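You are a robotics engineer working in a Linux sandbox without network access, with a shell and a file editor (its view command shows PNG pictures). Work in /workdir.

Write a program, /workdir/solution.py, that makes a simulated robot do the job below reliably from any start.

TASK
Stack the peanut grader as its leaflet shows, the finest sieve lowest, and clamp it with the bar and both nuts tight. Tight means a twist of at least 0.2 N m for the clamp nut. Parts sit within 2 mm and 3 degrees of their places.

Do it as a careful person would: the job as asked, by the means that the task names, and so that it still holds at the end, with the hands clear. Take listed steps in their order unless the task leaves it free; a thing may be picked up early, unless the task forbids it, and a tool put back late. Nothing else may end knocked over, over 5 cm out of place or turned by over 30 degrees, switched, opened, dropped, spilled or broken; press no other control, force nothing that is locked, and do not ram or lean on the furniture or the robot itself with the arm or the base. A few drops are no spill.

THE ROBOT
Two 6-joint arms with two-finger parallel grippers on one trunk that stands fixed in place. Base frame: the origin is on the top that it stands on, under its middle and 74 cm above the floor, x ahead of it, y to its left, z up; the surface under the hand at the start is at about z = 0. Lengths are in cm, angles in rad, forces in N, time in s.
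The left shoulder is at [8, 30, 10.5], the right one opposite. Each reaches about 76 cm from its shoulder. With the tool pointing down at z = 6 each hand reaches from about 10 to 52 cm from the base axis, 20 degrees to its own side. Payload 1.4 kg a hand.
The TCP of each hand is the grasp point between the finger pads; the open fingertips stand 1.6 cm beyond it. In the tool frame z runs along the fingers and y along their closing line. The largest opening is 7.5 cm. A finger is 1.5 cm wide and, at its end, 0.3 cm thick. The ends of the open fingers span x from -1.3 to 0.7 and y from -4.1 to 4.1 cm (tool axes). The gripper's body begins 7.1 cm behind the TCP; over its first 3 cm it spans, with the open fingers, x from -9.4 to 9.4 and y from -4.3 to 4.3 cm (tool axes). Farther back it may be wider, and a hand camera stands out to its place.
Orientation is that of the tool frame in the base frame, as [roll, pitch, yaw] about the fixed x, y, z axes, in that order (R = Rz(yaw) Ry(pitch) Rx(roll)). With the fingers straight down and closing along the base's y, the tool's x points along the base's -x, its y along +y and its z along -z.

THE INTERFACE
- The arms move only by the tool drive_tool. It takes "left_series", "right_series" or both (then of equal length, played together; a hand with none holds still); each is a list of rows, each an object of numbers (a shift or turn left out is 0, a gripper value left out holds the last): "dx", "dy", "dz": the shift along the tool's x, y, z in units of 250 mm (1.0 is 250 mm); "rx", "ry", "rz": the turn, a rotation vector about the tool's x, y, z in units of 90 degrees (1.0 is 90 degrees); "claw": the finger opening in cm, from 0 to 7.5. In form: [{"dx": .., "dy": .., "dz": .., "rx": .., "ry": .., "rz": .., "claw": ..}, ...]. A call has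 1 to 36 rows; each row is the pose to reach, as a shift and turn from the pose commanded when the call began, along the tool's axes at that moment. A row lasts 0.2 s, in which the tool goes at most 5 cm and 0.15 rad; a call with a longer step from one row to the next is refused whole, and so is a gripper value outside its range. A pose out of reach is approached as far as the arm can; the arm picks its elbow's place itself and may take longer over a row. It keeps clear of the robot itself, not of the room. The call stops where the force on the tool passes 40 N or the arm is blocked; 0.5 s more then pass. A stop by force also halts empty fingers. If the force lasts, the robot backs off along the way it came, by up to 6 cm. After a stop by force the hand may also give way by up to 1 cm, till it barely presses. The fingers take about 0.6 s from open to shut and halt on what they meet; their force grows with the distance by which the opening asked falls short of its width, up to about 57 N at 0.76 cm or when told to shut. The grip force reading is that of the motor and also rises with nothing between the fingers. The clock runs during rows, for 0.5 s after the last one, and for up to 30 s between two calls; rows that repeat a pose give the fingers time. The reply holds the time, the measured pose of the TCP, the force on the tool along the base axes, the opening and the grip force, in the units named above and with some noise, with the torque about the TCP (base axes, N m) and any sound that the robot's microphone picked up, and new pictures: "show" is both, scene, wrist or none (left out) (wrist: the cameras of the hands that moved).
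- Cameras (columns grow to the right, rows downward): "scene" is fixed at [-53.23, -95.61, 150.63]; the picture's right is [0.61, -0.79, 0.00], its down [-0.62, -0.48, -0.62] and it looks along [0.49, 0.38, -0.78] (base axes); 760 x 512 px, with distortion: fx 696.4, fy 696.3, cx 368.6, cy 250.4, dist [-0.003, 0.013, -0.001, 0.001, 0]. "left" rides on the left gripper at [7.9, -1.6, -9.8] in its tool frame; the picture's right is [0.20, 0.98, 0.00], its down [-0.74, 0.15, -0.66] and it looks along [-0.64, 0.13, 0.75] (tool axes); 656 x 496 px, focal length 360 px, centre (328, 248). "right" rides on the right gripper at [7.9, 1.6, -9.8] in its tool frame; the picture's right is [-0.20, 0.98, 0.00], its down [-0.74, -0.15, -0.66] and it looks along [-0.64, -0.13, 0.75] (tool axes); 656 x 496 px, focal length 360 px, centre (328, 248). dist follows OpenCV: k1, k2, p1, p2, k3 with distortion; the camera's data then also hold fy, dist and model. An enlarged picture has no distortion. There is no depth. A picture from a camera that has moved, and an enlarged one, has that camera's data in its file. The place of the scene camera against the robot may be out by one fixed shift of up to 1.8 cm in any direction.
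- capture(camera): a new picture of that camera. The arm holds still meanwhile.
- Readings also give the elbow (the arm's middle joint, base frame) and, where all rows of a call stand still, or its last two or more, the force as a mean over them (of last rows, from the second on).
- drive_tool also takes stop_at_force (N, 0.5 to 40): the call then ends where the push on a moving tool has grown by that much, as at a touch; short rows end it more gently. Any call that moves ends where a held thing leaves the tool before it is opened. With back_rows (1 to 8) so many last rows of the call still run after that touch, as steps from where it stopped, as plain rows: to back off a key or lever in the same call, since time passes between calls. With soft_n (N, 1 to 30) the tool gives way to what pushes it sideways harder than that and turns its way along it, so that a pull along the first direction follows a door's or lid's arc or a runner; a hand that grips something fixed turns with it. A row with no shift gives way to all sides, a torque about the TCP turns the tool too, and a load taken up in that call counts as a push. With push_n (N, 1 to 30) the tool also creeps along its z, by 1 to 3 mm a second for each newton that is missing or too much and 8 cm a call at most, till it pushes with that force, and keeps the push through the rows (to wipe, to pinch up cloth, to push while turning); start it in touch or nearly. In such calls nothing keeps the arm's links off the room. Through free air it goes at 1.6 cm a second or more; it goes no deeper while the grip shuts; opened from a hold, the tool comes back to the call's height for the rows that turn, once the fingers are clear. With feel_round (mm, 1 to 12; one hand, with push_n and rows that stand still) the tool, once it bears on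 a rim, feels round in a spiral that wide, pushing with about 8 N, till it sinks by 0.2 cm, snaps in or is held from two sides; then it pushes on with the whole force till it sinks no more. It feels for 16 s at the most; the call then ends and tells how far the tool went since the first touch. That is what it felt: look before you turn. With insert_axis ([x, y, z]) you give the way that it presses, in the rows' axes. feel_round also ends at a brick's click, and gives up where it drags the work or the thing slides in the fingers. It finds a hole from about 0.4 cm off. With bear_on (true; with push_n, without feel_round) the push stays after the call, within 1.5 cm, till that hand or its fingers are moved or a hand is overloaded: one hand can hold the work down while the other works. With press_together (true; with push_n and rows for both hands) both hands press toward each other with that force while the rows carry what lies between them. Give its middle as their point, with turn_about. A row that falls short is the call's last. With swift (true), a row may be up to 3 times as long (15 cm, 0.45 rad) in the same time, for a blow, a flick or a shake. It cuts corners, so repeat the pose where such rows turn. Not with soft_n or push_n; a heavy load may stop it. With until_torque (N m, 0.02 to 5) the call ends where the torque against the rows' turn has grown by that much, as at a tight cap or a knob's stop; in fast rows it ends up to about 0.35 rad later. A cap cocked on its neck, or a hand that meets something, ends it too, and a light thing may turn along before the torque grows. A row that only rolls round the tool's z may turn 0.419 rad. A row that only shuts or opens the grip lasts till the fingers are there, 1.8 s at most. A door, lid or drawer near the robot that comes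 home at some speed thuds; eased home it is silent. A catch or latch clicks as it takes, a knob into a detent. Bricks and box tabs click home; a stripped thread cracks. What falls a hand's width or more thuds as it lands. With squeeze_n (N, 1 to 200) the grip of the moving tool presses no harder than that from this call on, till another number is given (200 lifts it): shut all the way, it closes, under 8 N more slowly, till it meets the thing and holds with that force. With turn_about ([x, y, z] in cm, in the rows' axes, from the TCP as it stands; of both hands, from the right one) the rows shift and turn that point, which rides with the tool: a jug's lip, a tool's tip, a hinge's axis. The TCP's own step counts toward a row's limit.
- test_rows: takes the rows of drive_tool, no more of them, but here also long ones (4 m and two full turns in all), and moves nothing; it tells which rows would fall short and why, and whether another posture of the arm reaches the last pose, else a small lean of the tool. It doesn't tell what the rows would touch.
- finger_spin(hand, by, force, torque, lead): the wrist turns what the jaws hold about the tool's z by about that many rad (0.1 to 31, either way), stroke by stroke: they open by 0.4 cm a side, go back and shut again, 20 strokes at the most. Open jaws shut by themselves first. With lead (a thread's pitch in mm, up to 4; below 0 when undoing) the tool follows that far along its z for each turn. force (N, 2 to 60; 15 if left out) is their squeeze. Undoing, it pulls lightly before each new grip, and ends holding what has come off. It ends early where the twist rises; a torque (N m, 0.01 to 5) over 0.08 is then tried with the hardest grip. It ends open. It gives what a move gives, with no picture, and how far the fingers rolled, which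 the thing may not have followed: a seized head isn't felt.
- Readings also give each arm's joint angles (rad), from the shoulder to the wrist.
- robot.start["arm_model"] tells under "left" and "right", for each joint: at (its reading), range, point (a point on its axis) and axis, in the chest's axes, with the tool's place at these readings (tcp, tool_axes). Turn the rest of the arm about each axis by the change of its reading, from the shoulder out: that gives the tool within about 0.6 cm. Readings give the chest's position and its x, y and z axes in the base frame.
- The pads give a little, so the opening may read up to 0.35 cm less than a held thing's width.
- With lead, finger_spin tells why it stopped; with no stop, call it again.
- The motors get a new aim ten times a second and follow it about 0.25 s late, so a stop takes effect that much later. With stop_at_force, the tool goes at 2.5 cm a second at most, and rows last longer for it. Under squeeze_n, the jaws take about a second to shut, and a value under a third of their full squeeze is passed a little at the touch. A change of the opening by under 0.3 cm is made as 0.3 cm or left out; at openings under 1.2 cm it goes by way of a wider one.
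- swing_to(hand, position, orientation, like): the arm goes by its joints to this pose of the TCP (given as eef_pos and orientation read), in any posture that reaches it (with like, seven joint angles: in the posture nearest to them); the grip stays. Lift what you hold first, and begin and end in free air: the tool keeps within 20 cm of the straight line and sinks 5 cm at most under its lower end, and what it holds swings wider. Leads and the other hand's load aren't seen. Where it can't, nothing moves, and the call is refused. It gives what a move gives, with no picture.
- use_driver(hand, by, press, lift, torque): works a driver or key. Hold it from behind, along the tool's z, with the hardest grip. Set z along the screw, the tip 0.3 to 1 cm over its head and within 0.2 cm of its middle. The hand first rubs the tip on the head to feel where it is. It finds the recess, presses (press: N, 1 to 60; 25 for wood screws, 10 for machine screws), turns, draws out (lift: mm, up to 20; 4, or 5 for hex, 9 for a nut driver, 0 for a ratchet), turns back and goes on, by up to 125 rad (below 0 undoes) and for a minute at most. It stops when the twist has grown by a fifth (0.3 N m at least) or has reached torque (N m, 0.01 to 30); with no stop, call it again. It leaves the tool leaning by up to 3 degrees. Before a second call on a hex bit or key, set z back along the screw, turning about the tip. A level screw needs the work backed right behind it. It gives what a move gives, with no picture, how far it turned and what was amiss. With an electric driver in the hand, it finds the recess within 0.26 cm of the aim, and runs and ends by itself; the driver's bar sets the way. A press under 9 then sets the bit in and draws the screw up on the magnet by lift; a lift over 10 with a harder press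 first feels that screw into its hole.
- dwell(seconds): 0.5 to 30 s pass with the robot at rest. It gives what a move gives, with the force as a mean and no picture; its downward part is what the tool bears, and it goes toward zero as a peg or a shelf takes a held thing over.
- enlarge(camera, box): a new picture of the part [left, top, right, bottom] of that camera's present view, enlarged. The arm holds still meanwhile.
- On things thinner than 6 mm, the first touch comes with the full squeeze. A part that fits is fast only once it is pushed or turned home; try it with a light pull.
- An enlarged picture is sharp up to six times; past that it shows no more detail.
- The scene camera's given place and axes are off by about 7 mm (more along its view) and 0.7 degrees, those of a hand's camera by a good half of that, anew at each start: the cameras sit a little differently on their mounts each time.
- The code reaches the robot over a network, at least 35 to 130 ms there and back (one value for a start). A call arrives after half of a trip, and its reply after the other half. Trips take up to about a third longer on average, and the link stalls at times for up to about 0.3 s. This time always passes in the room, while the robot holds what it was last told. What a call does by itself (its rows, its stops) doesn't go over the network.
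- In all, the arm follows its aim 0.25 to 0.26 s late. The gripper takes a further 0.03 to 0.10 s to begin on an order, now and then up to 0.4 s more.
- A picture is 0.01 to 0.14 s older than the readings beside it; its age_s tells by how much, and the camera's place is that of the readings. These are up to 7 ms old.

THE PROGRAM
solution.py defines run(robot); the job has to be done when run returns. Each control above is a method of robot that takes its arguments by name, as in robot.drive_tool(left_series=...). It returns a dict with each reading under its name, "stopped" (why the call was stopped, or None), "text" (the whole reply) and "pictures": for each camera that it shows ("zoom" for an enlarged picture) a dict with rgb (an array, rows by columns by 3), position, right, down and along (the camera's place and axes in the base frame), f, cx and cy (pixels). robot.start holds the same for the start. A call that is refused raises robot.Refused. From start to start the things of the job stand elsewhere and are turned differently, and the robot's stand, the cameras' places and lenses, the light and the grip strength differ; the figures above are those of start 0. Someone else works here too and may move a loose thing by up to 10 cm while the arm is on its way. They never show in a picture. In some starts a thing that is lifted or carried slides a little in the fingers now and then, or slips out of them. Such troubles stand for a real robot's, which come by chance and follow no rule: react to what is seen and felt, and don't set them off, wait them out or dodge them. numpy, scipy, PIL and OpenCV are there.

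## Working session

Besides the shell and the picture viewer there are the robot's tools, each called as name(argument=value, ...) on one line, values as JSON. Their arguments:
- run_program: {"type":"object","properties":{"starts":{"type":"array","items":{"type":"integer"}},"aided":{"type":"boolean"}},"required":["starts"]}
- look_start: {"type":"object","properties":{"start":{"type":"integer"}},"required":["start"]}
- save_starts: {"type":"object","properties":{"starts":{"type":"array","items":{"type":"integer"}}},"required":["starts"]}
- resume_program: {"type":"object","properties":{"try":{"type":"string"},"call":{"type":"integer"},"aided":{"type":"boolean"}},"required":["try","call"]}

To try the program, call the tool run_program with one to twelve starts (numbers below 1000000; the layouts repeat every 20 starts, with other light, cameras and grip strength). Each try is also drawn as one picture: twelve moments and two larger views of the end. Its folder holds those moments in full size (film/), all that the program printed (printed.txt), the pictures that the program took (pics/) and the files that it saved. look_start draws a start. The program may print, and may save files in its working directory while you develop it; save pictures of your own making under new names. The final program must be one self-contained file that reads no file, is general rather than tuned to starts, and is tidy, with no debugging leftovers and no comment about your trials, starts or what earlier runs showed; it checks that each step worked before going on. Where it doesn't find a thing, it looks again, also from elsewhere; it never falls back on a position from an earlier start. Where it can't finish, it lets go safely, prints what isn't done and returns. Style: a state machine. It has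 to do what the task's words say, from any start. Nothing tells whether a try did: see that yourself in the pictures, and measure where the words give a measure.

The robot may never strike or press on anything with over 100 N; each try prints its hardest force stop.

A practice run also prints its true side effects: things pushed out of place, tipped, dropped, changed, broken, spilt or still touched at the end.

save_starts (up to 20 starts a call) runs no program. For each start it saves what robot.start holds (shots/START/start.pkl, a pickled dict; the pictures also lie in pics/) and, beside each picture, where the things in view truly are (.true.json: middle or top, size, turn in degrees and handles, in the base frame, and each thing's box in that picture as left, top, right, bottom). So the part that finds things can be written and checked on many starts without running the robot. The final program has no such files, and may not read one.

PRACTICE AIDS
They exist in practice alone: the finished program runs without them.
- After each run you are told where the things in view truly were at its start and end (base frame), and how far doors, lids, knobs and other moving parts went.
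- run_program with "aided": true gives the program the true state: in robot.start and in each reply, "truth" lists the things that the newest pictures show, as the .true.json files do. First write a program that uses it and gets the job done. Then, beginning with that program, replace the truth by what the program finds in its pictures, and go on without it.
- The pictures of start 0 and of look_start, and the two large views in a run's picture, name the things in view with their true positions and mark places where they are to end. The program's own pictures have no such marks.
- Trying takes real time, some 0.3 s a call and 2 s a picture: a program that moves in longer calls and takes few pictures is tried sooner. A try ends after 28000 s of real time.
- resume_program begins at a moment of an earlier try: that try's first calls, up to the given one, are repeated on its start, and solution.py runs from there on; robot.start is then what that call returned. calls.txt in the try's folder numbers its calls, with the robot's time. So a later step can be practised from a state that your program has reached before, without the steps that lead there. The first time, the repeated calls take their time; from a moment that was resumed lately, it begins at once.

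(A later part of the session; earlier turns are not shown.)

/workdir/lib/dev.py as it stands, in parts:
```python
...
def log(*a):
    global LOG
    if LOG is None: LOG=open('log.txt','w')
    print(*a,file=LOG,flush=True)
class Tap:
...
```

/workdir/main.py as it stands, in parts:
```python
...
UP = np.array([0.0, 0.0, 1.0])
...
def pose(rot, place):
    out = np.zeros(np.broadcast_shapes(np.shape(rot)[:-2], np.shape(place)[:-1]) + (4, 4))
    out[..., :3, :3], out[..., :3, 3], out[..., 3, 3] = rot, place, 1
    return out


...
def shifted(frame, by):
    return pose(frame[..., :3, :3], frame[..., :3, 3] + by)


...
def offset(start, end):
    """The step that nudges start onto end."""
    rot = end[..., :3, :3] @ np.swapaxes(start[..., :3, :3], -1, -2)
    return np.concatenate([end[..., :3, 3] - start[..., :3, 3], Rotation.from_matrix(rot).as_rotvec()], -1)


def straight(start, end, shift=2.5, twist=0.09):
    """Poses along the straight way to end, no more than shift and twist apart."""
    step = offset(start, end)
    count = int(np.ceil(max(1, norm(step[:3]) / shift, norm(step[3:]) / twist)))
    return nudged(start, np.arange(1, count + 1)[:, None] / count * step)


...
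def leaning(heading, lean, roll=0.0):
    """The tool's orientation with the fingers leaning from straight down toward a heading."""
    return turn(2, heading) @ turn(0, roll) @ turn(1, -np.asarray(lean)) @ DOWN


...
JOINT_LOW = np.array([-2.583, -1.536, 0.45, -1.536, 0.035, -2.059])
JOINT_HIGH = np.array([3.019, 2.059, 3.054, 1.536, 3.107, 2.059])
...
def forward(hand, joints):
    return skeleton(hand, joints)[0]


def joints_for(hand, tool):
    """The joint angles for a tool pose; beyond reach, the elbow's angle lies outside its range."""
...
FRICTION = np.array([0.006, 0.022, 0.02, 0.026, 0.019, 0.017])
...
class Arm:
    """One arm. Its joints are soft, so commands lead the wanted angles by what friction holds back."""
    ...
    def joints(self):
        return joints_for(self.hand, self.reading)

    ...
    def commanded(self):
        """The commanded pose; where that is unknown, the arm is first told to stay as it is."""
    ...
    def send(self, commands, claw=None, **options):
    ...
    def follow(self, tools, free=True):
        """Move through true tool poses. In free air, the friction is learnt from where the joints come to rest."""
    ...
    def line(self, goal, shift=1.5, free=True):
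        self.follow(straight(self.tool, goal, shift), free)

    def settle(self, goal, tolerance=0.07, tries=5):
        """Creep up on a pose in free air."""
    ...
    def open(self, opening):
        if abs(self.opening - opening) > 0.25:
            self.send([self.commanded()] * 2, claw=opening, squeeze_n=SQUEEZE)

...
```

```bash
cd /workdir; cat > /tmp/a.py <<'E'
import sys,glob,pickle,re; sys.path.insert(0,'/workdir')
from main import *
np.set_printoptions(precision=1,suppress=True,linewidth=220,sign=' ',floatmode='fixed')
M=pickle.load(open('/workdir/runs/023_start19/moves.pkl','rb'))
def f(v): return ' '.join(f'{x*1000:6.1f}' for x in v)
for n,h,q0,c,q1,aim in M:
    if 183<=n<=235:
        if len(c)==1 and np.abs(q1-q0).max()<0.0004: continue
        print(n,h[0],len(c),'| moved',f(q1-q0),'| push',f(c[-1]-q1),'| left', f(aim-q1) if aim is not None else '')
E
python /tmp/a.py
```

```text
183 r 5 | moved   -4.9  -23.8  113.9  -68.6   -8.9  -27.2 | push   -2.5  -26.2   15.5  -31.5  -21.9  -18.5 | left 
184 r 2 | moved    2.9   -4.5    3.5  -15.9   -8.1   -5.6 | push    4.0  -26.4  -23.7  -18.6  -17.6  -15.4 | left   -1.4   -0.3   -9.0   12.8    4.3    3.1
185 r 2 | moved   -4.8    2.2   -9.7   10.0    3.3    1.1 | push   -4.8  -18.1  -23.0   18.4   16.7   16.1 | left    3.4   -2.5    0.8    2.8    1.0    2.0
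186 r 2 | moved    5.1   -0.6   -0.7    2.9    1.2    1.2 | push    3.7  -20.0  -13.1   18.3    8.8   16.9 | left   -1.7   -1.9    1.5   -0.1   -0.2    0.7
187 r 2 | moved   -6.0   -1.7   10.4   -3.9   -1.0    0.9 | push   -3.9  -20.2    5.7   14.9    6.2    9.2 | left    4.3   -0.2   -8.9    3.9    0.8   -0.2
188 r 1 | moved   -0.3   -0.6    1.6   -0.9   -0.1   -0.3 | push   -3.6  -19.6    4.1   15.9    6.3    9.5 | left 
189 r 3 | moved  -12.2  -18.5   29.0  -17.2  -11.3    0.0 | push   -4.0  -22.7    5.4  -29.7  -19.5    4.7 | left 
190 r 2 | moved    4.8    1.1   -3.6    2.5   -0.1   -0.2 | push    6.9  -14.7  -24.1  -20.4  -11.6    3.0 | left    1.5   -0.0   -9.3   -2.3    0.6    0.8
191 r 2 | moved    0.9   -0.4   -0.1   -2.1   -0.1    0.0 | push    7.4   -8.4  -33.3  -24.0   -6.9    1.8 | left    0.6    0.4   -9.2   -0.2    0.7    0.8
192 r 2 | moved   -1.2    0.9   -9.7   -2.6   -0.8    0.6 | push    5.6   -6.0  -32.7  -11.8   -3.3    0.5 | left    1.7   -0.5    0.6    2.5    1.5    0.1
193 r 2 | moved    1.3   -0.8    1.3    0.2    2.5   -0.7 | push    6.0   -2.8  -20.9   17.9   14.6    1.0 | left    0.4    0.3   -0.7    2.3   -1.0    0.9
195 r 3 | moved    6.4    7.7   -5.2    7.3    6.1   -1.3 | push    8.3   21.5  -32.1   29.2   16.7    1.6 | left 
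196 r 2 | moved    0.9    7.5  -14.8   10.3   -4.0    3.8 | push    8.9   17.8  -30.9   28.5  -14.8   12.9 | left    0.6   -3.7    1.2   -0.6    1.2   -1.3
197 r 2 | moved   -0.7   -3.5    7.8   -1.7    2.0   -2.2 | push    6.0  -18.8    2.9   18.8   14.9  -12.8 | left    1.3   -0.3   -6.5    1.1   -0.8    1.0
198 r 2 | moved    3.6    1.3   -2.9    0.9    0.6    1.6 | push    3.7  -12.6  -23.9   10.3    8.3   -9.3 | left   -2.3   -1.6   -3.6    0.1   -1.4   -0.6
199 r 2 | moved   -5.8    1.0   -2.5    1.4   -3.1   -0.8 | push   -4.7  -21.2  -25.0    4.8  -14.3   -4.8 | left    3.5   -2.6   -1.1   -1.3    1.7    0.1
200 r 1 | moved   -0.3   -2.4    3.3   -3.2   -0.5    0.5 | push   -4.5  -18.8  -28.3    8.0  -13.8   -5.4 | left 
201 r 6 | moved    1.0  -27.0   50.5  -46.4    0.2   -1.0 | push   -1.2  -14.8   20.0  -28.0   -1.1  -17.8 | left 
202 r 6 | moved   29.3  -52.4   76.8  -95.4  111.8  232.6 | push    5.5  -23.7   29.8  -38.8   21.0   10.8 | left 
203 r 1 | moved   -0.1   -0.6    0.6   -0.1   -0.1   -0.1 | push    5.6  -23.2   29.2  -38.7   21.1   10.9 | left 
204 r 4 | moved   -0.8    8.7  -34.2   30.9   -1.4   -2.1 | push    2.2   19.7  -30.9   22.5    6.7    4.8 | left 
206 r 5 | moved  -15.0  110.4 -173.8  185.9  -69.0 -227.8 | push  -10.3   18.2  -28.4   20.7  -22.6  -18.4 | left 
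207 r 2 | moved    0.4    0.1   -1.1   -0.4   -3.3    0.7 | push   -6.6   10.8  -16.0  -26.2  -21.9  -11.7 | left   -0.5    0.4    0.8   -2.3    0.7   -1.9
208 r 2 | moved    0.2   -2.4    3.7   -2.9   -1.0   -2.9 | push   -4.1    8.9  -13.3  -25.6  -12.1  -13.3 | left   -0.6    2.8   -3.0    0.6    1.7    1.0
209 r 2 | moved    0.2    1.4   -2.3    1.1    2.8    2.0 | push   -2.7   15.8  -23.3  -16.5   14.6   -9.9 | left   -0.8    1.5   -0.7   -0.5   -1.1   -1.0
210 r 2 | moved   -0.6   -0.2    0.7   -0.2   -0.2   -0.7 | push   -1.0   17.5  -14.7   -9.7    9.0   -5.3 | left   -0.2    1.7   -1.4   -0.3   -0.8   -0.3
211 r 1 | moved   -0.4    0.0    0.4   -0.3   -0.1   -0.4 | push   -0.6   17.5  -15.1   -9.4    9.1   -4.9 | left 
212 r 3 | moved    0.9   13.7  -22.8   18.4    8.7   -7.1 | push   -1.2   26.3  -39.3   29.3   17.6  -16.8 | left 
213 r 2 | moved    0.3   20.3  -32.7   22.3   -4.1    0.4 | push   -1.0   14.3  -17.8   14.3  -14.9  -10.5 | left   -0.7  -12.0   21.6  -15.1    2.2    0.6
214 r 2 | moved   -1.6   -5.5    8.6   -6.9    1.3    1.6 | push    1.0  -25.1   22.4  -32.0   16.5   -7.9 | left    0.9   -6.5   13.0   -8.1    0.9   -1.0
215 r 2 | moved    1.6    0.2    6.1    0.8    1.1   -0.8 | push   -1.0  -31.8   29.4  -41.0    8.8   -4.0 | left   -0.7   -6.7    6.9   -9.0   -0.2   -0.2
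216 r 2 | moved   -0.9   -8.1   24.3  -24.2   -0.0    1.8 | push    0.3  -30.4   12.1  -25.7    5.3   -4.2 | left    0.1    1.4  -17.3   15.3   -0.2   -2.0
217 r 1 | moved    0.1    0.6   -0.8    0.2    0.0    0.1 | push    0.1  -31.1   12.9  -25.9    5.3   -4.3 | left 
218 r 3 | moved    0.6    3.0  -41.5   31.8   -2.5   -5.3 | push   -0.5  -29.6   -7.2   10.7    5.2  -14.6 | left 
219 r 2 | moved   -3.6   -1.9    4.1   -4.2    2.0    3.7 | push   -6.0  -34.1   32.0  -34.7   15.3   13.6 | left    2.2   -4.5   22.5  -10.8   -0.4   -0.5
220 r 2 | moved    4.5   -3.7   38.3  -18.1    0.8    0.5 | push    3.1  -35.0   16.2  -27.4    8.4    7.7 | left   -2.3   -0.9  -15.8    7.3   -1.2   -1.0
221 r 2 | moved   -4.1    2.5   -5.0    3.8    0.2   -1.4 | push   -6.4  -23.5  -27.1   18.0    4.8    6.0 | left    1.9   -3.4  -10.7    3.5   -1.4    0.4
222 r 2 | moved    5.3   -1.5   -2.5    2.0   -2.5    0.7 | push    2.0  -25.4  -35.4   19.5  -15.9    2.9 | left   -3.4   -1.9   -8.2    1.4    1.1   -0.4
223 r 1 | moved   -0.2   -1.4    1.5   -1.6   -1.2   -1.5 | push    2.1  -23.9  -36.9   21.1  -14.7    4.3 | left 
224 r 3 | moved   -5.9   -8.8   -1.2   -8.8   -7.2   -6.4 | push   -9.1  -22.9  -17.2  -22.8  -23.6  -13.1 | left 
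225 r 2 | moved   -0.8   -1.4    9.1    0.2   -9.4   -1.1 | push   -4.7  -12.4    2.3   21.4  -16.5   19.9 | left    1.9    1.7   -7.1    6.8    7.1    5.8
226 r 2 | moved    4.4    2.4   -4.1    4.8    3.8    3.0 | push    2.9   17.0  -19.4   23.3   18.9   22.8 | left   -2.5   -0.7   -3.0    2.0    3.3    2.8
227 r 2 | moved   -4.9    0.2    0.2    8.1    0.3    5.2 | push   -5.8   10.0  -22.6   17.2   21.8   20.3 | left    2.5   -0.9   -3.2   -6.1    2.9   -2.4
228 r 2 | moved    6.4   -1.9   -4.1   -3.2   11.5   -3.2 | push    1.5    7.9  -21.7  -26.8   13.2  -13.5 | left   -3.9    0.9    0.9   -2.9   -8.6    0.8
229 r 1 | moved   -0.1    0.7   -1.4    0.7   -0.0   -0.1 | push    1.6    7.2  -20.4  -27.5   13.3  -13.3 | left 
230 r 3 | moved   -6.0    3.9   -3.1    1.5   -2.8   -0.0 | push   -9.4   22.4  -19.5  -15.3  -24.5   -6.6 | left 
231 r 2 | moved   -0.2   -1.0    1.5   -1.5   -2.2    1.9 | push   -5.5   14.5  -13.2  -24.4  -25.6   -5.8 | left    1.0    1.4   -0.5   -0.6   -1.0   -2.9
232 r 2 | moved    0.6    4.8   -4.1    2.7   -0.3   -4.9 | push   -3.9   14.2   -3.8  -17.3  -15.1  -12.2 | left    0.4   -3.5    3.7   -3.2   -0.8    2.0
233 r 2 | moved   -0.7   -2.0    1.7   -0.6   -0.5    0.5 | push   -1.6  -20.0   11.4  -26.5   -8.5   15.7 | left    1.1   -1.5    2.0   -2.6   -0.2    1.5
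234 r 2 | moved   -0.3   -0.2    0.2    0.0   -0.1   -0.3 | push   -0.7  -21.3   13.2  -29.1   -5.0   17.5 | left    1.4   -1.3    1.7   -2.7   -0.2    1.8
```

```bash
cd /workdir; cat > solution.py <<'E'
import sys; sys.path.insert(0,'/workdir/lib')
from dev import *
def f(v): return ' '.join(f'{x*1000:5.1f}' for x in v)
def ilc(arm,goal,tries,rows,least,rise):
    aim=joints_for(arm.hand,goal)-arm.offsets
    run=aim-(joints_for(arm.hand,shifted(goal,rise*UP))-arm.offsets)
    down=run>0; run=np.where(down,1,-1)*np.maximum(np.abs(run),least); k=np.arange(6); d=down.astype(int); out=[]
    for i in range(tries):
        back=aim-run+arm.lag[1-d,k]; end=aim+arm.lag[d,k]
        cs=[back]*2+[end-run*s for s in np.linspace(1,0,rows)]+[end]
        arm.send(forward(arm.hand,np.array(cs)))
        arm.lag[d,k]=end-arm.joints
        e=offset(arm.tool,goal); out.append(e[:3]); log('   ',f(aim-arm.joints),'|',e[:3])
    return out
def run(robot):
    tap=Tap(robot); arm=Arm(tap,'left'); rng=np.random.default_rng(0); R={}
    arm.follow(straight(arm.tool,pose(leaning(0,.6),[38,30,27])))
    for rep in range(5):
        base=pose(leaning(rng.uniform(-1,.6),.6),[rng.uniform(33,40),rng.uniform(15,32),rng.uniform(25,30)])
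        for name,opt in (('old',None),('a',(3,.004,.4)),('b',(2,.004,.3)),('c',(4,.007,.5))):
            arm.line(shifted(base,rng.normal(size=3)*[1.5,1.5,.3]+[0,0,1.5]))
            goal=shifted(base,rng.normal(size=3)*.3); log(name)
            if opt is None:
                arm.line(goal,.6); es=[]
                for i in range(3): arm.settle(goal,.01,2 if i else 1); es.append(offset(arm.tool,goal)[:3])
            else: es=ilc(arm,goal,3,*opt)
            low=shifted(goal,-UP); arm.line(low,.3,free=False); es.append(offset(arm.tool,low)[:3]); log('  descent',es[-1])
            R.setdefault(name,[]).append(es)
    for n,v in R.items():
        v=np.array(v); print(n,'xy rms',np.sqrt((v[...,:2]**2).sum(-1).mean(0)),'z rms',np.sqrt((v[...,2]**2).mean(0)))
E
```

```text
(no output)
```

run_program(starts=[19,4], aided=true)

```text
start 19: the program ran to its end; ended at 191 s after 117 calls; force stops 0; side effects: none; picture: runs/024_start19/film.png
truly, at the start (base frame, cm): grader stand middle [36.8, -0.4, 11.4], turned -90.0 degrees; catch pan middle [21.8, -20.7, 2.9], turned -26.0 degrees; blue sieve middle [45.3, 33.6, 2.9], turned 139.0 degrees; green sieve middle [49.8, -31.0, 2.9], turned 33.0 degrees; yellow sieve middle [28.3, 16.6, 2.9], turned -90.0 degrees; red sieve middle [24.0, 31.9, 2.9], turned 12.0 degrees; grader lid middle [26.6, -36.5, 2.6], turned -77.0 degrees; clamp bar middle [21.1, 1.0, 1.8], turned 115.0 degrees; clamp nut middle [42.3, 20.0, 1.9], turned 81.0 degrees; clamp nut middle [50.2, -2.9, 1.9], turned 101.0 degrees; peanut grader board middle [36.8, -0.4, 0.6], turned -90.0 degrees; peanut grader leaflet middle [64.4, 0.1, 13.3], turned -90.0 degrees
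truly, at the end (base frame, cm): grader stand middle [36.8, -0.4, 11.4], turned -90.0 degrees; catch pan middle [21.8, -20.7, 2.9], turned -26.0 degrees; blue sieve middle [45.3, 33.6, 2.9], turned 139.0 degrees; green sieve middle [49.8, -31.0, 2.9], turned 33.0 degrees; yellow sieve middle [28.3, 16.6, 2.9], turned -90.0 degrees; red sieve middle [24.0, 31.9, 2.9], turned 12.0 degrees; grader lid middle [26.6, -36.5, 2.6], turned -77.0 degrees; clamp bar middle [21.1, 1.0, 1.8], turned 115.0 degrees; clamp nut middle [42.3, 20.0, 1.9], turned 81.0 degrees; clamp nut middle [50.2, -2.9, 1.9], turned 101.0 degrees; peanut grader board middle [36.8, -0.4, 0.6], turned -90.0 degrees; peanut grader leaflet middle [64.4, 0.1, 13.3], turned -90.0 degrees
old xy rms [0.12 0.12 0.08 0.1 ] z rms [0.1  0.07 0.05 0.11]
a xy rms [0.13 0.07 0.12 0.12] z rms [0.16 0.11 0.05 0.06]
b xy rms [0.13 0.13 0.08 0.12] z rms [0.09 0.1  0.1  0.1 ]
c xy rms [0.2  0.11 0.11 0.09] z rms [0.1  0.07 0.08 0.07]

start 4: the program ran to its end; ended at 198 s after 117 calls; force stops 0; side effects: none; picture: runs/024_start4/film.png
truly, at the start (base frame, cm): grader stand middle [37.0, 0.0, 11.4], turned -90.0 degrees; catch pan middle [20.8, -17.5, 2.9], turned 94.0 degrees; blue sieve middle [51.4, 30.0, 2.9], turned -151.0 degrees; green sieve middle [49.5, -29.6, 2.9], turned -153.0 degrees; yellow sieve middle [21.8, 16.5, 2.9], turned 165.0 degrees; red sieve middle [36.0, 28.2, 2.9], turned -167.0 degrees; grader lid middle [26.7, -35.6, 2.6], turned 82.0 degrees; clamp bar middle [19.8, -4.2, 1.8], turned -43.0 degrees; clamp nut middle [21.9, 30.2, 1.9], turned 135.0 degrees; clamp nut middle [46.2, -16.4, 1.9], turned 38.0 degrees; peanut grader board middle [37.0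, 0.0, 0.6], turned -90.0 degrees; peanut grader leaflet middle [64.2, 0.0, 13.3], turned -90.0 degrees
truly, at the end (base frame, cm): grader stand middle [37.0, 0.0, 11.4], turned -90.0 degrees; catch pan middle [20.8, -17.5, 2.9], turned 94.0 degrees; blue sieve middle [51.4, 30.0, 2.9], turned -151.0 degrees; green sieve middle [49.5, -29.6, 2.9], turned -153.0 degrees; yellow sieve middle [21.8, 16.5, 2.9], turned 165.0 degrees; red sieve middle [36.0, 28.2, 2.9], turned -167.0 degrees; grader lid middle [26.7, -35.6, 2.6], turned 82.0 degrees; clamp bar middle [19.8, -4.2, 1.8], turned -43.0 degrees; clamp nut middle [21.9, 30.2, 1.9], turned 135.0 degrees; clamp nut middle [46.2, -16.4, 1.9], turned 38.0 degrees; peanut grader board middle [37.0, 0.0, 0.6], turned -90.0 degrees; peanut grader leaflet middle [64.2, 0.0, 13.3], turned -90.0 degrees
old xy rms [0.11 0.07 0.07 0.12] z rms [0.2  0.11 0.14 0.14]
a xy rms [0.16 0.11 0.09 0.12] z rms [0.17 0.21 0.14 0.15]
b xy rms [0.14 0.14 0.09 0.12] z rms [0.15 0.21 0.14 0.1 ]
c xy rms [0.09 0.16 0.08 0.07] z rms [0.16 0.1  0.18 0.08]
```

```bash
cd /workdir; sed -n 1,60p runs/024_start19/log.txt; ls -l --time-style=full-iso runs/024_start19/
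```

```text
old
  descent [-0.01 -0.1   0.06]
a
      1.9  -0.0  -3.2  -0.4  -0.0   1.7 | [ 0.01 -0.09  0.1 ]
     -0.3  -1.5  -3.3   1.9  -2.8   1.8 | [-0.04 -0.03  0.12]
     -1.8  -4.2   3.6   0.8   2.5  -1.8 | [-0.06  0.16  0.01]
  descent [ 0.    0.02 -0.01]
b
     -3.3   4.7  -4.4  -1.5  -2.3  -1.8 | [ 0.16 -0.01  0.  ]
      2.5  -6.0  11.4  -5.7   5.8   4.9 | [-0.07  0.04 -0.11]
     -0.0  -1.0  -5.3   5.1  -0.1  -0.8 | [-0.06  0.04  0.15]
  descent [ 0.12 -0.02  0.01]
c
     -2.7   7.6  -4.8   1.9  -6.3  -1.1 | [ 0.1  -0.08 -0.11]
      2.5  -2.0   1.8  -1.7   2.9   2.8 | [-0.02 -0.04  0.03]
     -0.0  -5.6   5.5  -1.0   0.1  -3.2 | [-0.1   0.08  0.01]
  descent [ 0.12 -0.1   0.04]
old
  descent [-0.02 -0.04  0.07]
a
      4.9   3.5  -2.9   2.4  16.3  12.0 | [ 0.05  0.06 -0.02]
      0.9  -2.7   0.9  -4.2   6.6   1.9 | [0.05 0.07 0.1 ]
     -3.2   6.9  -9.7   8.2   1.5  -0.9 | [0.04 0.13 0.02]
  descent [-0.15 -0.05  0.04]
b
     -2.3  -4.8   7.0  -3.9 -14.0 -12.6 | [-0.08 -0.1  -0.05]
     -0.5  -5.1   2.9  -3.1 -11.7  -3.4 | [-0.06 -0.16  0.08]
     -1.8   1.4  -5.1   4.2  -8.3  -2.1 | [-0.03 -0.07  0.07]
  descent [-0.02  0.18  0.01]
c
     -0.2   4.3   0.5   1.7  10.6   2.6 | [ 0.05  0.17 -0.15]
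      4.3   2.9  -5.7   4.2   1.9   5.7 | [ 0.   -0.13  0.05]
      0.2  -5.8   6.2  -4.0  -2.1   0.7 | [-0.07 -0.03  0.01]
  descent [ 0.1  -0.02 -0.06]
old
  descent [ 0.08  0.09 -0.01]
a
     -0.4   2.6  -4.2   4.2  14.1   9.7 | [0.06 0.2  0.02]
     -2.6   0.9  -0.6  -0.6  -5.5  -2.9 | [ 0.03 -0.   -0.  ]
      0.7  -0.6   1.7  -4.2  -2.1  -1.0 | [ 0.04 -0.07  0.01]
  descent [-0.02 -0.02 -0.04]
b
      3.3   2.9  -5.4   4.5  -2.0  -0.4 | [-0.04 -0.14  0.04]
      3.2  -5.6   8.1  -3.6  -0.8   1.1 | [-0.13 -0.09 -0.05]
      0.6   8.1 -13.6   9.4  -1.4   0.8 | [ 0.05 -0.07  0.09]
  descent [ 0.02 -0.04 -0.13]
c
     -4.1 -10.1  15.8 -12.3   7.3   4.8 | [ 0.02  0.25 -0.07]
      4.0  -0.6  -3.1   0.7   1.8   1.6 | [-0.03 -0.11  0.11]
     -2.7   9.5  -7.1   6.1  -7.8  -5.1 | [ 0.07 -0.04 -0.14]
  descent [-0.05  0.02  0.03]
old
  descent [-0.01 -0.01  0.21]
a
      0.6  -4.9  -3.5   0.1   6.4   0.5 | [-0.02  0.1   0.28]
      2.0   0.0   2.5   0.7   1.2  -0.4 | [-0.05 -0.03 -0.08]
     -0.7   7.5 -12.2   5.8  -0.4  -0.1 | [ 0.1  -0.03  0.05]
  descent [-0.11  0.13 -0.11]
b
      1.6  -1.3  10.2  -3.3   9.6   8.2 | [ 0.01  0.08 -0.2 ]
total 1320
-rw-r--r-- 1 agent agent    2515 1970-01-01 00:00:00.000000000 +0000 calls.txt
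drwxr-xr-x 2 agent agent    4096 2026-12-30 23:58:54.599148741 +0000 film
-rw-r--r-- 1 agent agent 1326388 1970-01-01 00:00:00.000000000 +0000 film.png
-rw-r--r-- 1 agent agent    3428 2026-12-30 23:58:46.303983641 +0000 log.txt
drwxr-xr-x 2 agent agent    4096 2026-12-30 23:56:40.372989799 +0000 pics
-rw-r--r-- 1 agent agent     238 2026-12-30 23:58:46.303983641 +0000 printed.txt
-rw-r--r-- 1 agent agent    1797 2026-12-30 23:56:40.052340209 +0000 solution.py
```

```bash
cd /workdir; cat > solution.py <<'E'
import sys; sys.path.insert(0,'/workdir/lib')
from dev import *
def f(v): return ' '.join(f'{x*1000:5.1f}' for x in v)
def run(robot):
    tap=Tap(robot); arm=Arm(tap,'left')
    goal=pose(leaning(-.3,.6),[38,24,27]); arm.follow(straight(arm.tool,goal))
    aim=joints_for('left',goal); s=np.array([1,-1,1,-1,1,1.]); end=aim+s*FRICTION; back=aim-s*(FRICTION+.012)
    def go(qs,**k): arm.send(forward('left',np.array(qs)),**k)
    def show(tag=''): log('  ',tag,f(arm.joints-aim),'|',offset(goal,arm.tool)[:3]*10,'|',np.array(arm.reply['left_joint angles']))
    for name,seq in (('quick',[[back,back,end,end]]),('hold',[[back,back]+[end]*12]),('slow',[[back,back]+[end-s*.015*x for x in np.linspace(1,0,12)]+[end]])):
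        log(name)
        for i in range(6):
            for q in seq: go(q)
            show()
    log('still')
    for i in range(5): go([end]); show()
    log('creep')
    for i in range(12): go([end+s*.001*(i+1)]*2); show(i+1)
    log('reverse')
    for i in range(12): go([end+s*.012-s*2*FRICTION+s*.008-s*.002*i]*2); show(i)
    log('degauss')
    for i in range(5):
        go([aim+(-1)**j*s*(FRICTION+a) for j,a in enumerate(np.linspace(.012,-.008,10)) for _ in range(2)]+[aim]*2); show()
E
```

```text
(no output)
```

run_program(starts=[19], aided=true)

```text
start 19: the program ran to its end; ended at 107 s after 54 calls; force stops 0; side effects: none; picture: runs/025_start19/film.png
truly, at the start (base frame, cm): grader stand middle [36.8, -0.4, 11.4], turned -90.0 degrees; catch pan middle [21.8, -20.7, 2.9], turned -26.0 degrees; blue sieve middle [45.3, 33.6, 2.9], turned 139.0 degrees; green sieve middle [49.8, -31.0, 2.9], turned 33.0 degrees; yellow sieve middle [28.3, 16.6, 2.9], turned -90.0 degrees; red sieve middle [24.0, 31.9, 2.9], turned 12.0 degrees; grader lid middle [26.6, -36.5, 2.6], turned -77.0 degrees; clamp bar middle [21.1, 1.0, 1.8], turned 115.0 degrees; clamp nut middle [42.3, 20.0, 1.9], turned 81.0 degrees; clamp nut middle [50.2, -2.9, 1.9], turned 101.0 degrees; peanut grader board middle [36.8, -0.4, 0.6], turned -90.0 degrees; peanut grader leaflet middle [64.4, 0.1, 13.3], turned -90.0 degrees
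truly, at the end (base frame, cm): grader stand middle [36.8, -0.4, 11.4], turned -90.0 degrees; catch pan middle [21.8, -20.7, 2.9], turned -26.0 degrees; blue sieve middle [45.3, 33.6, 2.9], turned 139.0 degrees; green sieve middle [49.8, -31.0, 2.9], turned 33.0 degrees; yellow sieve middle [28.3, 16.6, 2.9], turned -90.0 degrees; red sieve middle [24.0, 31.9, 2.9], turned 12.0 degrees; grader lid middle [26.6, -36.5, 2.6], turned -77.0 degrees; clamp bar middle [21.1, 1.0, 1.8], turned 115.0 degrees; clamp nut middle [42.3, 20.0, 1.9], turned 81.0 degrees; clamp nut middle [50.2, -2.9, 1.9], turned 101.0 degrees; peanut grader board middle [36.8, -0.4, 0.6], turned -90.0 degrees; peanut grader leaflet middle [64.4, 0.1, 13.3], turned -90.0 degrees; lid finial middle [44.0, 1.7, 64.7], turned -90.0 degrees
```

```bash
cd /workdir; cut -c1-130 runs/025_start19/log.txt
```

```text
quick
     -4.1 -12.4  15.3  -6.7  -1.6   3.9 | [-1.9  1.2 -0.4] | [ 0.16 -0.06  0.    1.35  1.25  1.49 -0.11]
     -0.7   2.4   3.2  -0.8   1.6   3.5 | [ 0.3  0.3 -1.7] | [ 0.16 -0.04  0.    1.34  1.25  1.49 -0.11]
     -2.5  -3.1  13.4  -9.1  -1.4  -1.8 | [ 0.3  0.6 -2.4] | [ 0.16 -0.05  0.    1.36  1.24  1.49 -0.12]
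     -2.7 -11.5  20.3  -8.8  -0.6   1.4 | [-1.8  1.  -2.1] | [ 0.16 -0.06  0.    1.36  1.24  1.49 -0.11]
     -6.1  -2.3   8.0  -8.0  -5.7   0.4 | [ 0.8  0.9 -1. ] | [ 0.15 -0.05  0.    1.35  1.24  1.49 -0.11]
     -5.9  -4.5  11.0  -8.2  -3.3   3.8 | [ 0.2  1.2 -1.3] | [ 0.15 -0.05  0.    1.35  1.24  1.49 -0.11]
hold
     -4.5   0.5   4.0  -6.2  -3.3   0.9 | [ 1.2  0.7 -0.8] | [ 0.16 -0.04  0.    1.34  1.25  1.49 -0.11]
     -5.9  -6.8  10.4  -7.4  -2.9   4.8 | [-0.3  1.3 -0.5] | [ 0.15 -0.05  0.    1.35  1.24  1.49 -0.11]
     -7.1  -7.4  12.3  -6.4  -4.7  -1.3 | [-0.7  1.7 -1. ] | [ 0.15 -0.05  0.    1.35  1.25  1.49 -0.12]
     -4.4  -9.2  14.5  -9.1  -2.6   5.2 | [-0.8  0.9 -0.9] | [ 0.16 -0.06  0.    1.36  1.24  1.49 -0.11]
     -3.8  -4.0   9.2  -1.8  -3.5   5.2 | [-1.1  0.6 -1.5] | [ 0.16 -0.05  0.    1.35  1.25  1.49 -0.11]
     -1.5  -3.4   0.9   0.7  -1.6   3.4 | [-0.8  0.2  0.7] | [ 0.16 -0.05  0.    1.34  1.25  1.49 -0.11]
slow
      2.2  -5.7   9.6  -6.5   5.2   7.3 | [-0.5 -0.1 -0.7] | [ 0.16 -0.05  0.    1.35  1.25  1.5  -0.11]
      2.1  -2.8   3.7  -0.6   6.5   7.0 | [-0.7  0.2 -0.3] | [ 0.16 -0.05  0.    1.34  1.25  1.5  -0.11]
     -1.8   5.4  -4.6   0.1   1.1   3.7 | [ 1.4  0.4 -0.2] | [ 0.16 -0.04  0.    1.34  1.25  1.49 -0.11]
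      1.1   3.6  -2.4   3.5   3.2   5.9 | [ 0.  -0.1 -0.7] | [ 0.16 -0.04  0.    1.34  1.25  1.5  -0.11]
      1.3  -0.6   8.4  -2.9   1.3   6.0 | [-0.4 -0.4 -2.2] | [ 0.16 -0.05  0.    1.35  1.25  1.5  -0.11]
      4.3   2.9   2.0  -2.6   6.8   7.0 | [ 0.7 -0.7 -1.3] | [ 0.17 -0.04  0.    1.34  1.25  1.5  -0.11]
still
      4.3   2.9   2.0  -2.6   6.8   7.0 | [ 0.7 -0.7 -1.3] | [ 0.17 -0.04  0.    1.34  1.25  1.5  -0.11]
      4.4   2.3   3.0  -3.0   6.8   7.1 | [ 0.6 -0.7 -1.4] | [ 0.17 -0.04  0.    1.34  1.25  1.5  -0.11]
      4.4   2.3   3.0  -3.0   6.8   7.1 | [ 0.6 -0.7 -1.4] | [ 0.17 -0.04  0.    1.34  1.25  1.5  -0.11]
      4.7   2.1   3.6  -3.5   7.0   7.4 | [ 0.6 -0.8 -1.5] | [ 0.17 -0.04  0.    1.35  1.25  1.5  -0.11]
      4.8   1.8   4.0  -3.5   7.1   7.4 | [ 0.5 -0.8 -1.5] | [ 0.17 -0.04  0.    1.35  1.25  1.5  -0.11]
creep
   1   4.6   1.8   3.9  -3.4   6.4   6.4 | [ 0.5 -0.8 -1.5] | [ 0.17 -0.04  0.    1.35  1.25  1.5  -0.11]
   2   4.6   1.2   4.9  -3.8   6.4   6.5 | [ 0.4 -0.8 -1.6] | [ 0.17 -0.04  0.    1.35  1.25  1.5  -0.11]
   3   4.9  -2.3   7.4  -4.9   7.5   8.5 | [-0.2 -0.7 -1.2] | [ 0.17 -0.05  0.    1.35  1.25  1.5  -0.11]
   4   5.3  -2.5   7.5  -4.8   7.3   9.6 | [-0.3 -0.9 -1.2] | [ 0.17 -0.05  0.    1.35  1.25  1.5  -0.1 ]
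   5   5.3  -2.5   7.5  -4.8   7.3   9.6 | [-0.3 -0.9 -1.2] | [ 0.17 -0.05  0.    1.35  1.25  1.5  -0.1 ]
   6   5.4  -2.8   7.8  -4.8   7.3  11.4 | [-0.4 -1.  -1.2] | [ 0.17 -0.05  0.    1.35  1.25  1.5  -0.1 ]
   7   5.4  -3.0   8.4  -5.2   7.3  11.4 | [-0.4 -1.  -1.3] | [ 0.17 -0.05  0.    1.35  1.25  1.5  -0.1 ]
   8   5.8  -2.9   8.4  -5.3   7.5  11.7 | [-0.4 -1.1 -1.3] | [ 0.17 -0.05  0.    1.35  1.25  1.5  -0.1 ]
   9  11.8 -11.0  13.8 -11.6  16.1  15.6 | [-1.  -1.7 -0. ] | [ 0.17 -0.06  0.    1.36  1.24  1.51 -0.1 ]
   10  11.8 -11.4  14.2 -11.6  16.1  15.7 | [-1.1 -1.7 -0. ] | [ 0.17 -0.06  0.    1.36  1.24  1.51 -0.1 ]
   11  12.2 -11.5  14.8 -12.0  16.3  16.0 | [-1.1 -1.8 -0.1] | [ 0.17 -0.06  0.    1.36  1.24  1.51 -0.1 ]
   12  12.3 -11.9  15.1 -12.0  16.4  16.0 | [-1.2 -1.8 -0.1] | [ 0.17 -0.06  0.    1.36  1.24  1.51 -0.1 ]
reverse
   0  11.4  -8.5  15.9 -12.6  10.6  14.3 | [-0.7 -2.5 -1.3] | [ 0.17 -0.06  0.    1.36  1.24  1.5  -0.1 ]
   1  11.7  -7.3  13.9 -11.8  10.8  14.5 | [-0.5 -2.6 -1.1] | [ 0.17 -0.05  0.    1.35  1.24  1.5  -0.1 ]
   2  10.6  -7.2  13.4 -11.3  10.2  13.6 | [-0.5 -2.3 -1. ] | [ 0.17 -0.05  0.    1.35  1.24  1.5  -0.1 ]
   3   5.6  -3.3   6.9  -3.6   9.0  10.7 | [-0.6 -0.7 -0.9] | [ 0.17 -0.05  0.    1.35  1.25  1.5  -0.1 ]
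   4   5.6  -3.3   6.5  -3.3   9.9   9.1 | [-0.6 -0.5 -0.8] | [ 0.17 -0.05  0.    1.35  1.25  1.5  -0.1 ]
   5   5.6  -4.9   8.4  -5.5   8.7   9.2 | [-0.6 -0.7 -0.7] | [ 0.17 -0.05  0.    1.35  1.25  1.5  -0.1 ]
   6   4.4  -2.9   7.0  -2.0   8.3   6.3 | [-0.8 -0.2 -1.2] | [ 0.17 -0.05  0.    1.35  1.25  1.5  -0.11]
   7   4.3  -2.3   6.0  -1.6   8.2   6.2 | [-0.7 -0.2 -1.1] | [ 0.17 -0.05  0.    1.35  1.25  1.5  -0.11]
   8   5.6  -3.4   7.5  -2.2   9.8   5.7 | [-0.9 -0.3 -1.2] | [ 0.17 -0.05  0.    1.35  1.25  1.5  -0.11]
   9   3.9   5.7  -1.1   7.1   3.7   3.5 | [-0.7 -0.7 -2.1] | [ 0.16 -0.04  0.    1.34  1.26  1.5  -0.11]
   10   3.8   6.3  -2.1   7.5   3.7   3.5 | [-0.6 -0.7 -2. ] | [ 0.16 -0.04  0.    1.34  1.26  1.5  -0.11]
   11   0.8   7.2  -6.2  13.8   2.9  -1.8 | [-1.2  0.5 -1.6] | [ 0.16 -0.04  0.    1.33  1.26  1.49 -0.12]
degauss
     -1.7  -3.7  13.5  -2.8   0.0  -0.8 | [-1.2  0.8 -2.9] | [ 0.16 -0.05  0.    1.35  1.25  1.49 -0.12]
     -0.5  -2.7   9.9   0.9  -0.2   0.1 | [-1.6  0.4 -2.4] | [ 0.16 -0.05  0.    1.35  1.25  1.49 -0.12]
     -1.9  -2.3   3.1   4.4  -1.0   2.5 | [-1.6  0.6 -0.7] | [ 0.16 -0.05  0.    1.35  1.25  1.49 -0.11]
      4.1  -1.8   7.2   2.6   0.7   1.5 | [-1.8 -1.  -2. ] | [ 0.16 -0.05  0.    1.35  1.25  1.49 -0.12]
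     -0.3   6.8  -1.4   2.9  -1.7  -2.2 | [ 0.6 -0.2 -1.9] | [ 0.16 -0.04  0.    1.34  1.26  1.49 -0.12]
```

```bash
cd /workdir; cat > solution.py <<'E'
import sys; sys.path.insert(0,'/workdir/lib')
from dev import *
def f(v): return ' '.join(f'{x*1000:5.1f}' for x in v)
def run(robot):
    tap=Tap(robot); arm=Arm(tap,'left')
    goal=pose(leaning(-.3,.6),[38,24,27]); arm.follow(straight(arm.tool,goal))
    aim=joints_for('left',goal); s=np.array([1,-1,1,-1,1,1.]); end=aim+s*FRICTION; back=aim-s*(FRICTION+.012); w=np.array([0,0,0,0,0,.025])
    def go(qs,**k): arm.send(forward('left',np.array(qs)),**k)
    def show(tag=''): log('  ',tag,f(arm.joints-aim),'|',offset(goal,arm.tool)[:3]*10,'|',np.array(arm.reply['left_wrist_force']))
    log('slow+wiggle')
    for i in range(6): go([back,back]+[end-s*.015*x for x in np.linspace(1,0,5)]+[end-w,end,end]); show()
    log('creep+wiggle')
    for i in range(12): e=end+s*.001*(i+1); go([e-w,e]); show(i+1)
    log('wiggle only')
    for i in range(5): go([e-w,e]); show(i+1)
    for j in (0,2):
        log('one joint',j)
        for i in range(12): e=e+s*.001*np.eye(6)[j]; go([e,e]); show(i+1)
E
```

```text
(no output)
```

run_program(starts=[19], aided=true)

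```text
start 19: the program ran to its end; ended at 60 s after 49 calls; force stops 0; side effects: none; picture: runs/026_start19/film.png
truly, at the start (base frame, cm): grader stand middle [36.8, -0.4, 11.4], turned -90.0 degrees; catch pan middle [21.8, -20.7, 2.9], turned -26.0 degrees; blue sieve middle [45.3, 33.6, 2.9], turned 139.0 degrees; green sieve middle [49.8, -31.0, 2.9], turned 33.0 degrees; yellow sieve middle [28.3, 16.6, 2.9], turned -90.0 degrees; red sieve middle [24.0, 31.9, 2.9], turned 12.0 degrees; grader lid middle [26.6, -36.5, 2.6], turned -77.0 degrees; clamp bar middle [21.1, 1.0, 1.8], turned 115.0 degrees; clamp nut middle [42.3, 20.0, 1.9], turned 81.0 degrees; clamp nut middle [50.2, -2.9, 1.9], turned 101.0 degrees; peanut grader board middle [36.8, -0.4, 0.6], turned -90.0 degrees; peanut grader leaflet middle [64.4, 0.1, 13.3], turned -90.0 degrees
truly, at the end (base frame, cm): grader stand middle [36.8, -0.4, 11.4], turned -90.0 degrees; catch pan middle [21.8, -20.7, 2.9], turned -26.0 degrees; blue sieve middle [45.3, 33.6, 2.9], turned 139.0 degrees; green sieve middle [49.8, -31.0, 2.9], turned 33.0 degrees; yellow sieve middle [28.3, 16.6, 2.9], turned -90.0 degrees; red sieve middle [24.0, 31.9, 2.9], turned 12.0 degrees; grader lid middle [26.6, -36.5, 2.6], turned -77.0 degrees; clamp bar middle [21.1, 1.0, 1.8], turned 115.0 degrees; clamp nut middle [42.3, 20.0, 1.9], turned 81.0 degrees; clamp nut middle [50.2, -2.9, 1.9], turned 101.0 degrees; peanut grader board middle [36.8, -0.4, 0.6], turned -90.0 degrees; peanut grader leaflet middle [64.4, 0.1, 13.3], turned -90.0 degrees; lid finial middle [44.0, 1.7, 64.7], turned -90.0 degrees
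```

```bash
cd /workdir; cut -c1-130 runs/026_start19/log.txt
```

```text
slow+wiggle
     -0.5   0.5   5.0  -2.4  -0.5   3.8 | [ 0.1 -0.1 -1.5] | [3.3 0.9 4.7]
      2.7  -2.4  10.6  -7.8   5.6   7.5 | [ 0.2 -0.3 -1.9] | [4.8 0.6 4.8]
      0.6  -1.4   5.9  -1.7   1.9  -0.2 | [-0.4  0.2 -1.3] | [ 4.8 -0.2  5.2]
     -1.0  -2.3   7.2  -4.1   1.6   2.7 | [-0.1  0.5 -1.2] | [4.3 0.8 6.2]
     -1.5  -0.7   4.8  -3.2   1.3   4.0 | [ 0.2  0.5 -1. ] | [5.5 0.6 4.8]
     -2.9  -0.4   6.8  -6.3  -0.2   2.1 | [ 0.8  0.7 -1.4] | [4.7 1.4 5.4]
creep+wiggle
   1  -0.6  -3.1   9.9  -9.1   3.6   6.7 | [ 0.6  0.4 -1.3] | [5.3 1.1 5.5]
   2   2.1  -8.0  14.5  -9.2   6.7   8.0 | [-0.7  0.2 -1.3] | [2.7 1.6 3.3]
   3   3.3  -9.8  18.0 -13.1   8.1   7.6 | [-0.5  0.  -1.5] | [2.  1.2 1.8]
   4   4.4 -10.3  19.9 -16.5   8.4   8.6 | [-0.1 -0.4 -1.6] | [5.5 0.1 5.3]
   5   5.5  -9.9  19.5 -16.5   8.2  11.1 | [-0.1 -0.9 -1.6] | [3.7 0.7 2.2]
   6   8.6 -10.2  19.4 -16.4  10.8  12.1 | [-0.3 -1.5 -1.5] | [3.1 1.8 2.5]
   7   8.5 -12.0  21.1 -18.4  11.7  13.8 | [-0.3 -1.4 -1.3] | [ 4.6 -0.1  5.3]
   8   8.4 -14.3  24.1 -20.0  11.0  13.0 | [-0.6 -1.4 -1.4] | [2.7 0.6 3.2]
   9   8.5 -14.2  23.1 -19.1  11.0  13.0 | [-0.7 -1.4 -1.2] | [3.8 0.7 3.5]
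   10   9.3 -15.3  22.4 -19.4  11.9  14.7 | [-0.8 -1.6 -0.6] | [5.3 1.3 5. ]
   11  12.2 -17.7  25.0 -22.0  14.3  17.2 | [-1.  -2.2 -0.5] | [ 0.6  1.2 -0.3]
   12  12.0 -18.8  26.1 -21.9  14.2  17.0 | [-1.3 -2.1 -0.5] | [3.3 0.5 2.7]
wiggle only
   1  13.2 -19.1  26.9 -22.5  16.4  18.8 | [-1.3 -2.2 -0.6] | [1.7 1.8 1.7]
   2  13.2 -19.1  26.8 -23.5  15.7  18.0 | [-1.1 -2.3 -0.5] | [2.6 0.3 3.6]
   3  13.1 -19.8  27.9 -23.9  16.3  18.8 | [-1.2 -2.2 -0.6] | [3.4 0.5 2.4]
   4  13.8 -19.6  27.7 -23.8  14.7  19.3 | [-1.3 -2.7 -0.6] | [1.4 1.6 0.2]
   5  15.2 -18.4  25.3 -22.6  15.5  20.5 | [-1.2 -3.1 -0.3] | [2.5 1.7 1.3]
one joint 0
   1  16.4 -18.6  25.5 -22.9  18.2  21.5 | [-1.2 -3.1 -0.3] | [2.4 1.  1.4]
   2  16.8 -18.6  25.5 -22.9  18.4  21.8 | [-1.2 -3.2 -0.3] | [3.6 1.1 3.4]
   3  16.9 -18.9  25.8 -22.9  18.4  21.9 | [-1.3 -3.2 -0.3] | [3.8 1.2 3.1]
   4  17.2 -18.9  25.8 -22.9  18.7  22.2 | [-1.3 -3.3 -0.3] | [3.2 1.4 1.6]
   5  17.2 -18.7  25.1 -22.5  18.7  22.2 | [-1.3 -3.3 -0.2] | [2.5 1.2 2.3]
   6  21.4 -20.3  27.6 -23.4  20.2  21.5 | [-1.8 -4.3 -0.4] | [2.3 1.  1.7]
   7  21.4 -20.3  27.6 -23.4  20.2  21.5 | [-1.8 -4.3 -0.4] | [ 1.3 -0.2  2.7]
   8  21.4 -20.3  27.6 -23.4  20.2  21.5 | [-1.8 -4.3 -0.4] | [2.8 0.7 2.2]
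   9  21.8 -20.2  27.5 -23.5  20.4  21.8 | [-1.8 -4.4 -0.4] | [1.3 1.  0. ]
   10  22.1 -20.0  26.8 -23.0  20.6  22.1 | [-1.8 -4.5 -0.3] | [ 1.4  1.3 -0.7]
   11  22.1 -20.0  26.8 -23.0  20.6  22.1 | [-1.8 -4.5 -0.3] | [ 1.4 -0.4 -0.1]
   12  23.1 -20.9  28.1 -25.3  18.8  21.4 | [-1.7 -5.1 -0.2] | [1.3 1.8 0.2]
one joint 2
   1  23.4 -20.8  28.1 -25.3  19.0  21.7 | [-1.7 -5.2 -0.2] | [1.2 0.3 0.5]
   2  23.4 -20.8  27.6 -24.7  17.9  20.1 | [-1.8 -5.3 -0.1] | [1.9 0.9 1.1]
   3  23.1 -20.9  27.7 -24.7  17.7  19.7 | [-1.8 -5.2 -0.1] | [2.8 0.6 1.8]
   4  22.8 -21.1  27.9 -24.8  18.6  21.1 | [-1.8 -5.  -0.1] | [2.8 0.1 3.7]
   5  22.8 -21.1  27.9 -24.8  18.6  21.1 | [-1.8 -5.  -0.1] | [ 2.7 -0.1  3. ]
   6  23.1 -21.3  28.0 -24.7  17.7  19.8 | [-1.9 -5.2 -0.1] | [3.6 0.7 4. ]
   7  23.6 -21.8  28.9 -25.1  17.9  20.2 | [-2.  -5.3 -0.2] | [ 4.6 -0.3  5.2]
   8  23.6 -21.8  28.9 -25.1  17.9  20.2 | [-2.  -5.3 -0.2] | [4.4 0.6 5.4]
   9  23.6 -22.3  29.9 -25.5  18.0  20.2 | [-2.1 -5.3 -0.3] | [4.7 0.5 6.1]
   10  25.6 -22.9  33.1 -25.4  20.4  21.6 | [-2.6 -5.5 -1.2] | [ 4.5 -0.2  5.4]
   11  25.2 -22.3  33.5 -24.2  19.4  21.2 | [-2.8 -5.5 -1.6] | [4.5 0.3 5.3]
   12  25.2 -22.5  34.1 -24.6  19.4  21.2 | [-2.8 -5.5 -1.7] | [4.6 0.5 5.1]
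```

```bash
cd /workdir; cat > solution.py <<'E'
import sys; sys.path.insert(0,'/workdir/lib')
from dev import *
def f(v): return ' '.join(f'{x*1000:5.1f}' for x in v)
def wig(arm,cs):
    cs=list(cs); end=cs[-1]; w=np.array([0,0,0,0,0,.022])*np.sign(end[5]-arm.joints[5]+1e-9)
    arm.send(forward(arm.hand,np.array(cs+[end-w,end])))
def follow(self,tools,free=True):
    push = joints_for(self.hand, self.commanded()) - self.joints
    held, run, commands = self.joints, np.zeros(6), []
    for aim in joints_for(self.hand, np.asarray(tools)) - self.offsets:
        change = np.where(np.abs(aim - held) > 0.0015, aim - held, 0)
        push = np.where(change == 0, 0.5 * push, np.where(change > 0, self.lag[1], self.lag[0]))
        run, held = np.where(run * change > 0, run, 0) + change, held + change
        commands.append(np.clip(held + push, JOINT_LOW + 0.01, JOINT_HIGH - 0.01))
    end=commands[-1]; w=np.array([0,0,0,0,0,.022])*np.sign(push[5]+1e-9)
    self.send(forward(self.hand, np.array(commands + [end-w,end])))
    if free:
        observed = commands[-1] - self.joints
        for lag, sign in zip(self.lag, (-1, 1)):
            sound = (sign * run > 0.012) & (np.abs(observed - sign * FRICTION) < FRICTION)
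            lag[sound] += 0.5 * (observed - lag)[sound]
def settle(self,goal,gain,edge,dead):
    aim = joints_for(self.hand, goal) - self.offsets
    short = aim - self.joints
    push = joints_for(self.hand, self.commanded()) - self.joints
    lag = np.where(short > 0, self.lag[1], self.lag[0])
    push = np.where(np.abs(short) > dead, np.where(push / lag > 0.7, push, edge * lag) + gain*short, 0.6 * push)
    wig(self,[self.joints+push]); log('   ',f(short),'->',f(aim-self.joints),'|',f(push),'|',offset(self.tool,goal)[:3])
def run(robot):
    tap=Tap(robot); arm=Arm(tap,'left'); rng=np.random.default_rng(0); R={}; Arm.follow=follow
    arm.follow(straight(arm.tool,pose(leaning(0,.6),[38,30,27])))
    for rep in range(5):
        base=pose(leaning(rng.uniform(-1,.6),.6),[rng.uniform(33,40),rng.uniform(15,32),rng.uniform(25,30)])
        for name,opt in (('a',(1,.8,.0012)),('b',(.7,.7,.002))):
            arm.line(shifted(base,rng.normal(size=3)*[1.5,1.5,.3]+[0,0,1.5]))
            goal=shifted(base,rng.normal(size=3)*.3); log(name)
            arm.line(goal,.6); es=[offset(arm.tool,goal)[:3]]
            for i in range(6): settle(arm,goal,*opt); es.append(offset(arm.tool,goal)[:3])
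            low=shifted(goal,-UP); arm.line(low,.3,free=False); es.append(offset(arm.tool,low)[:3]); log('  descent',es[-1])
            R.setdefault(name,[]).append(es)
    for n,v in R.items():
        v=np.array(v); print(n,'xy rms',np.sqrt((v[...,:2]**2).sum(-1).mean(0)),'z rms',np.sqrt((v[...,2]**2).mean(0)))
E
```

```text
(no output)
```

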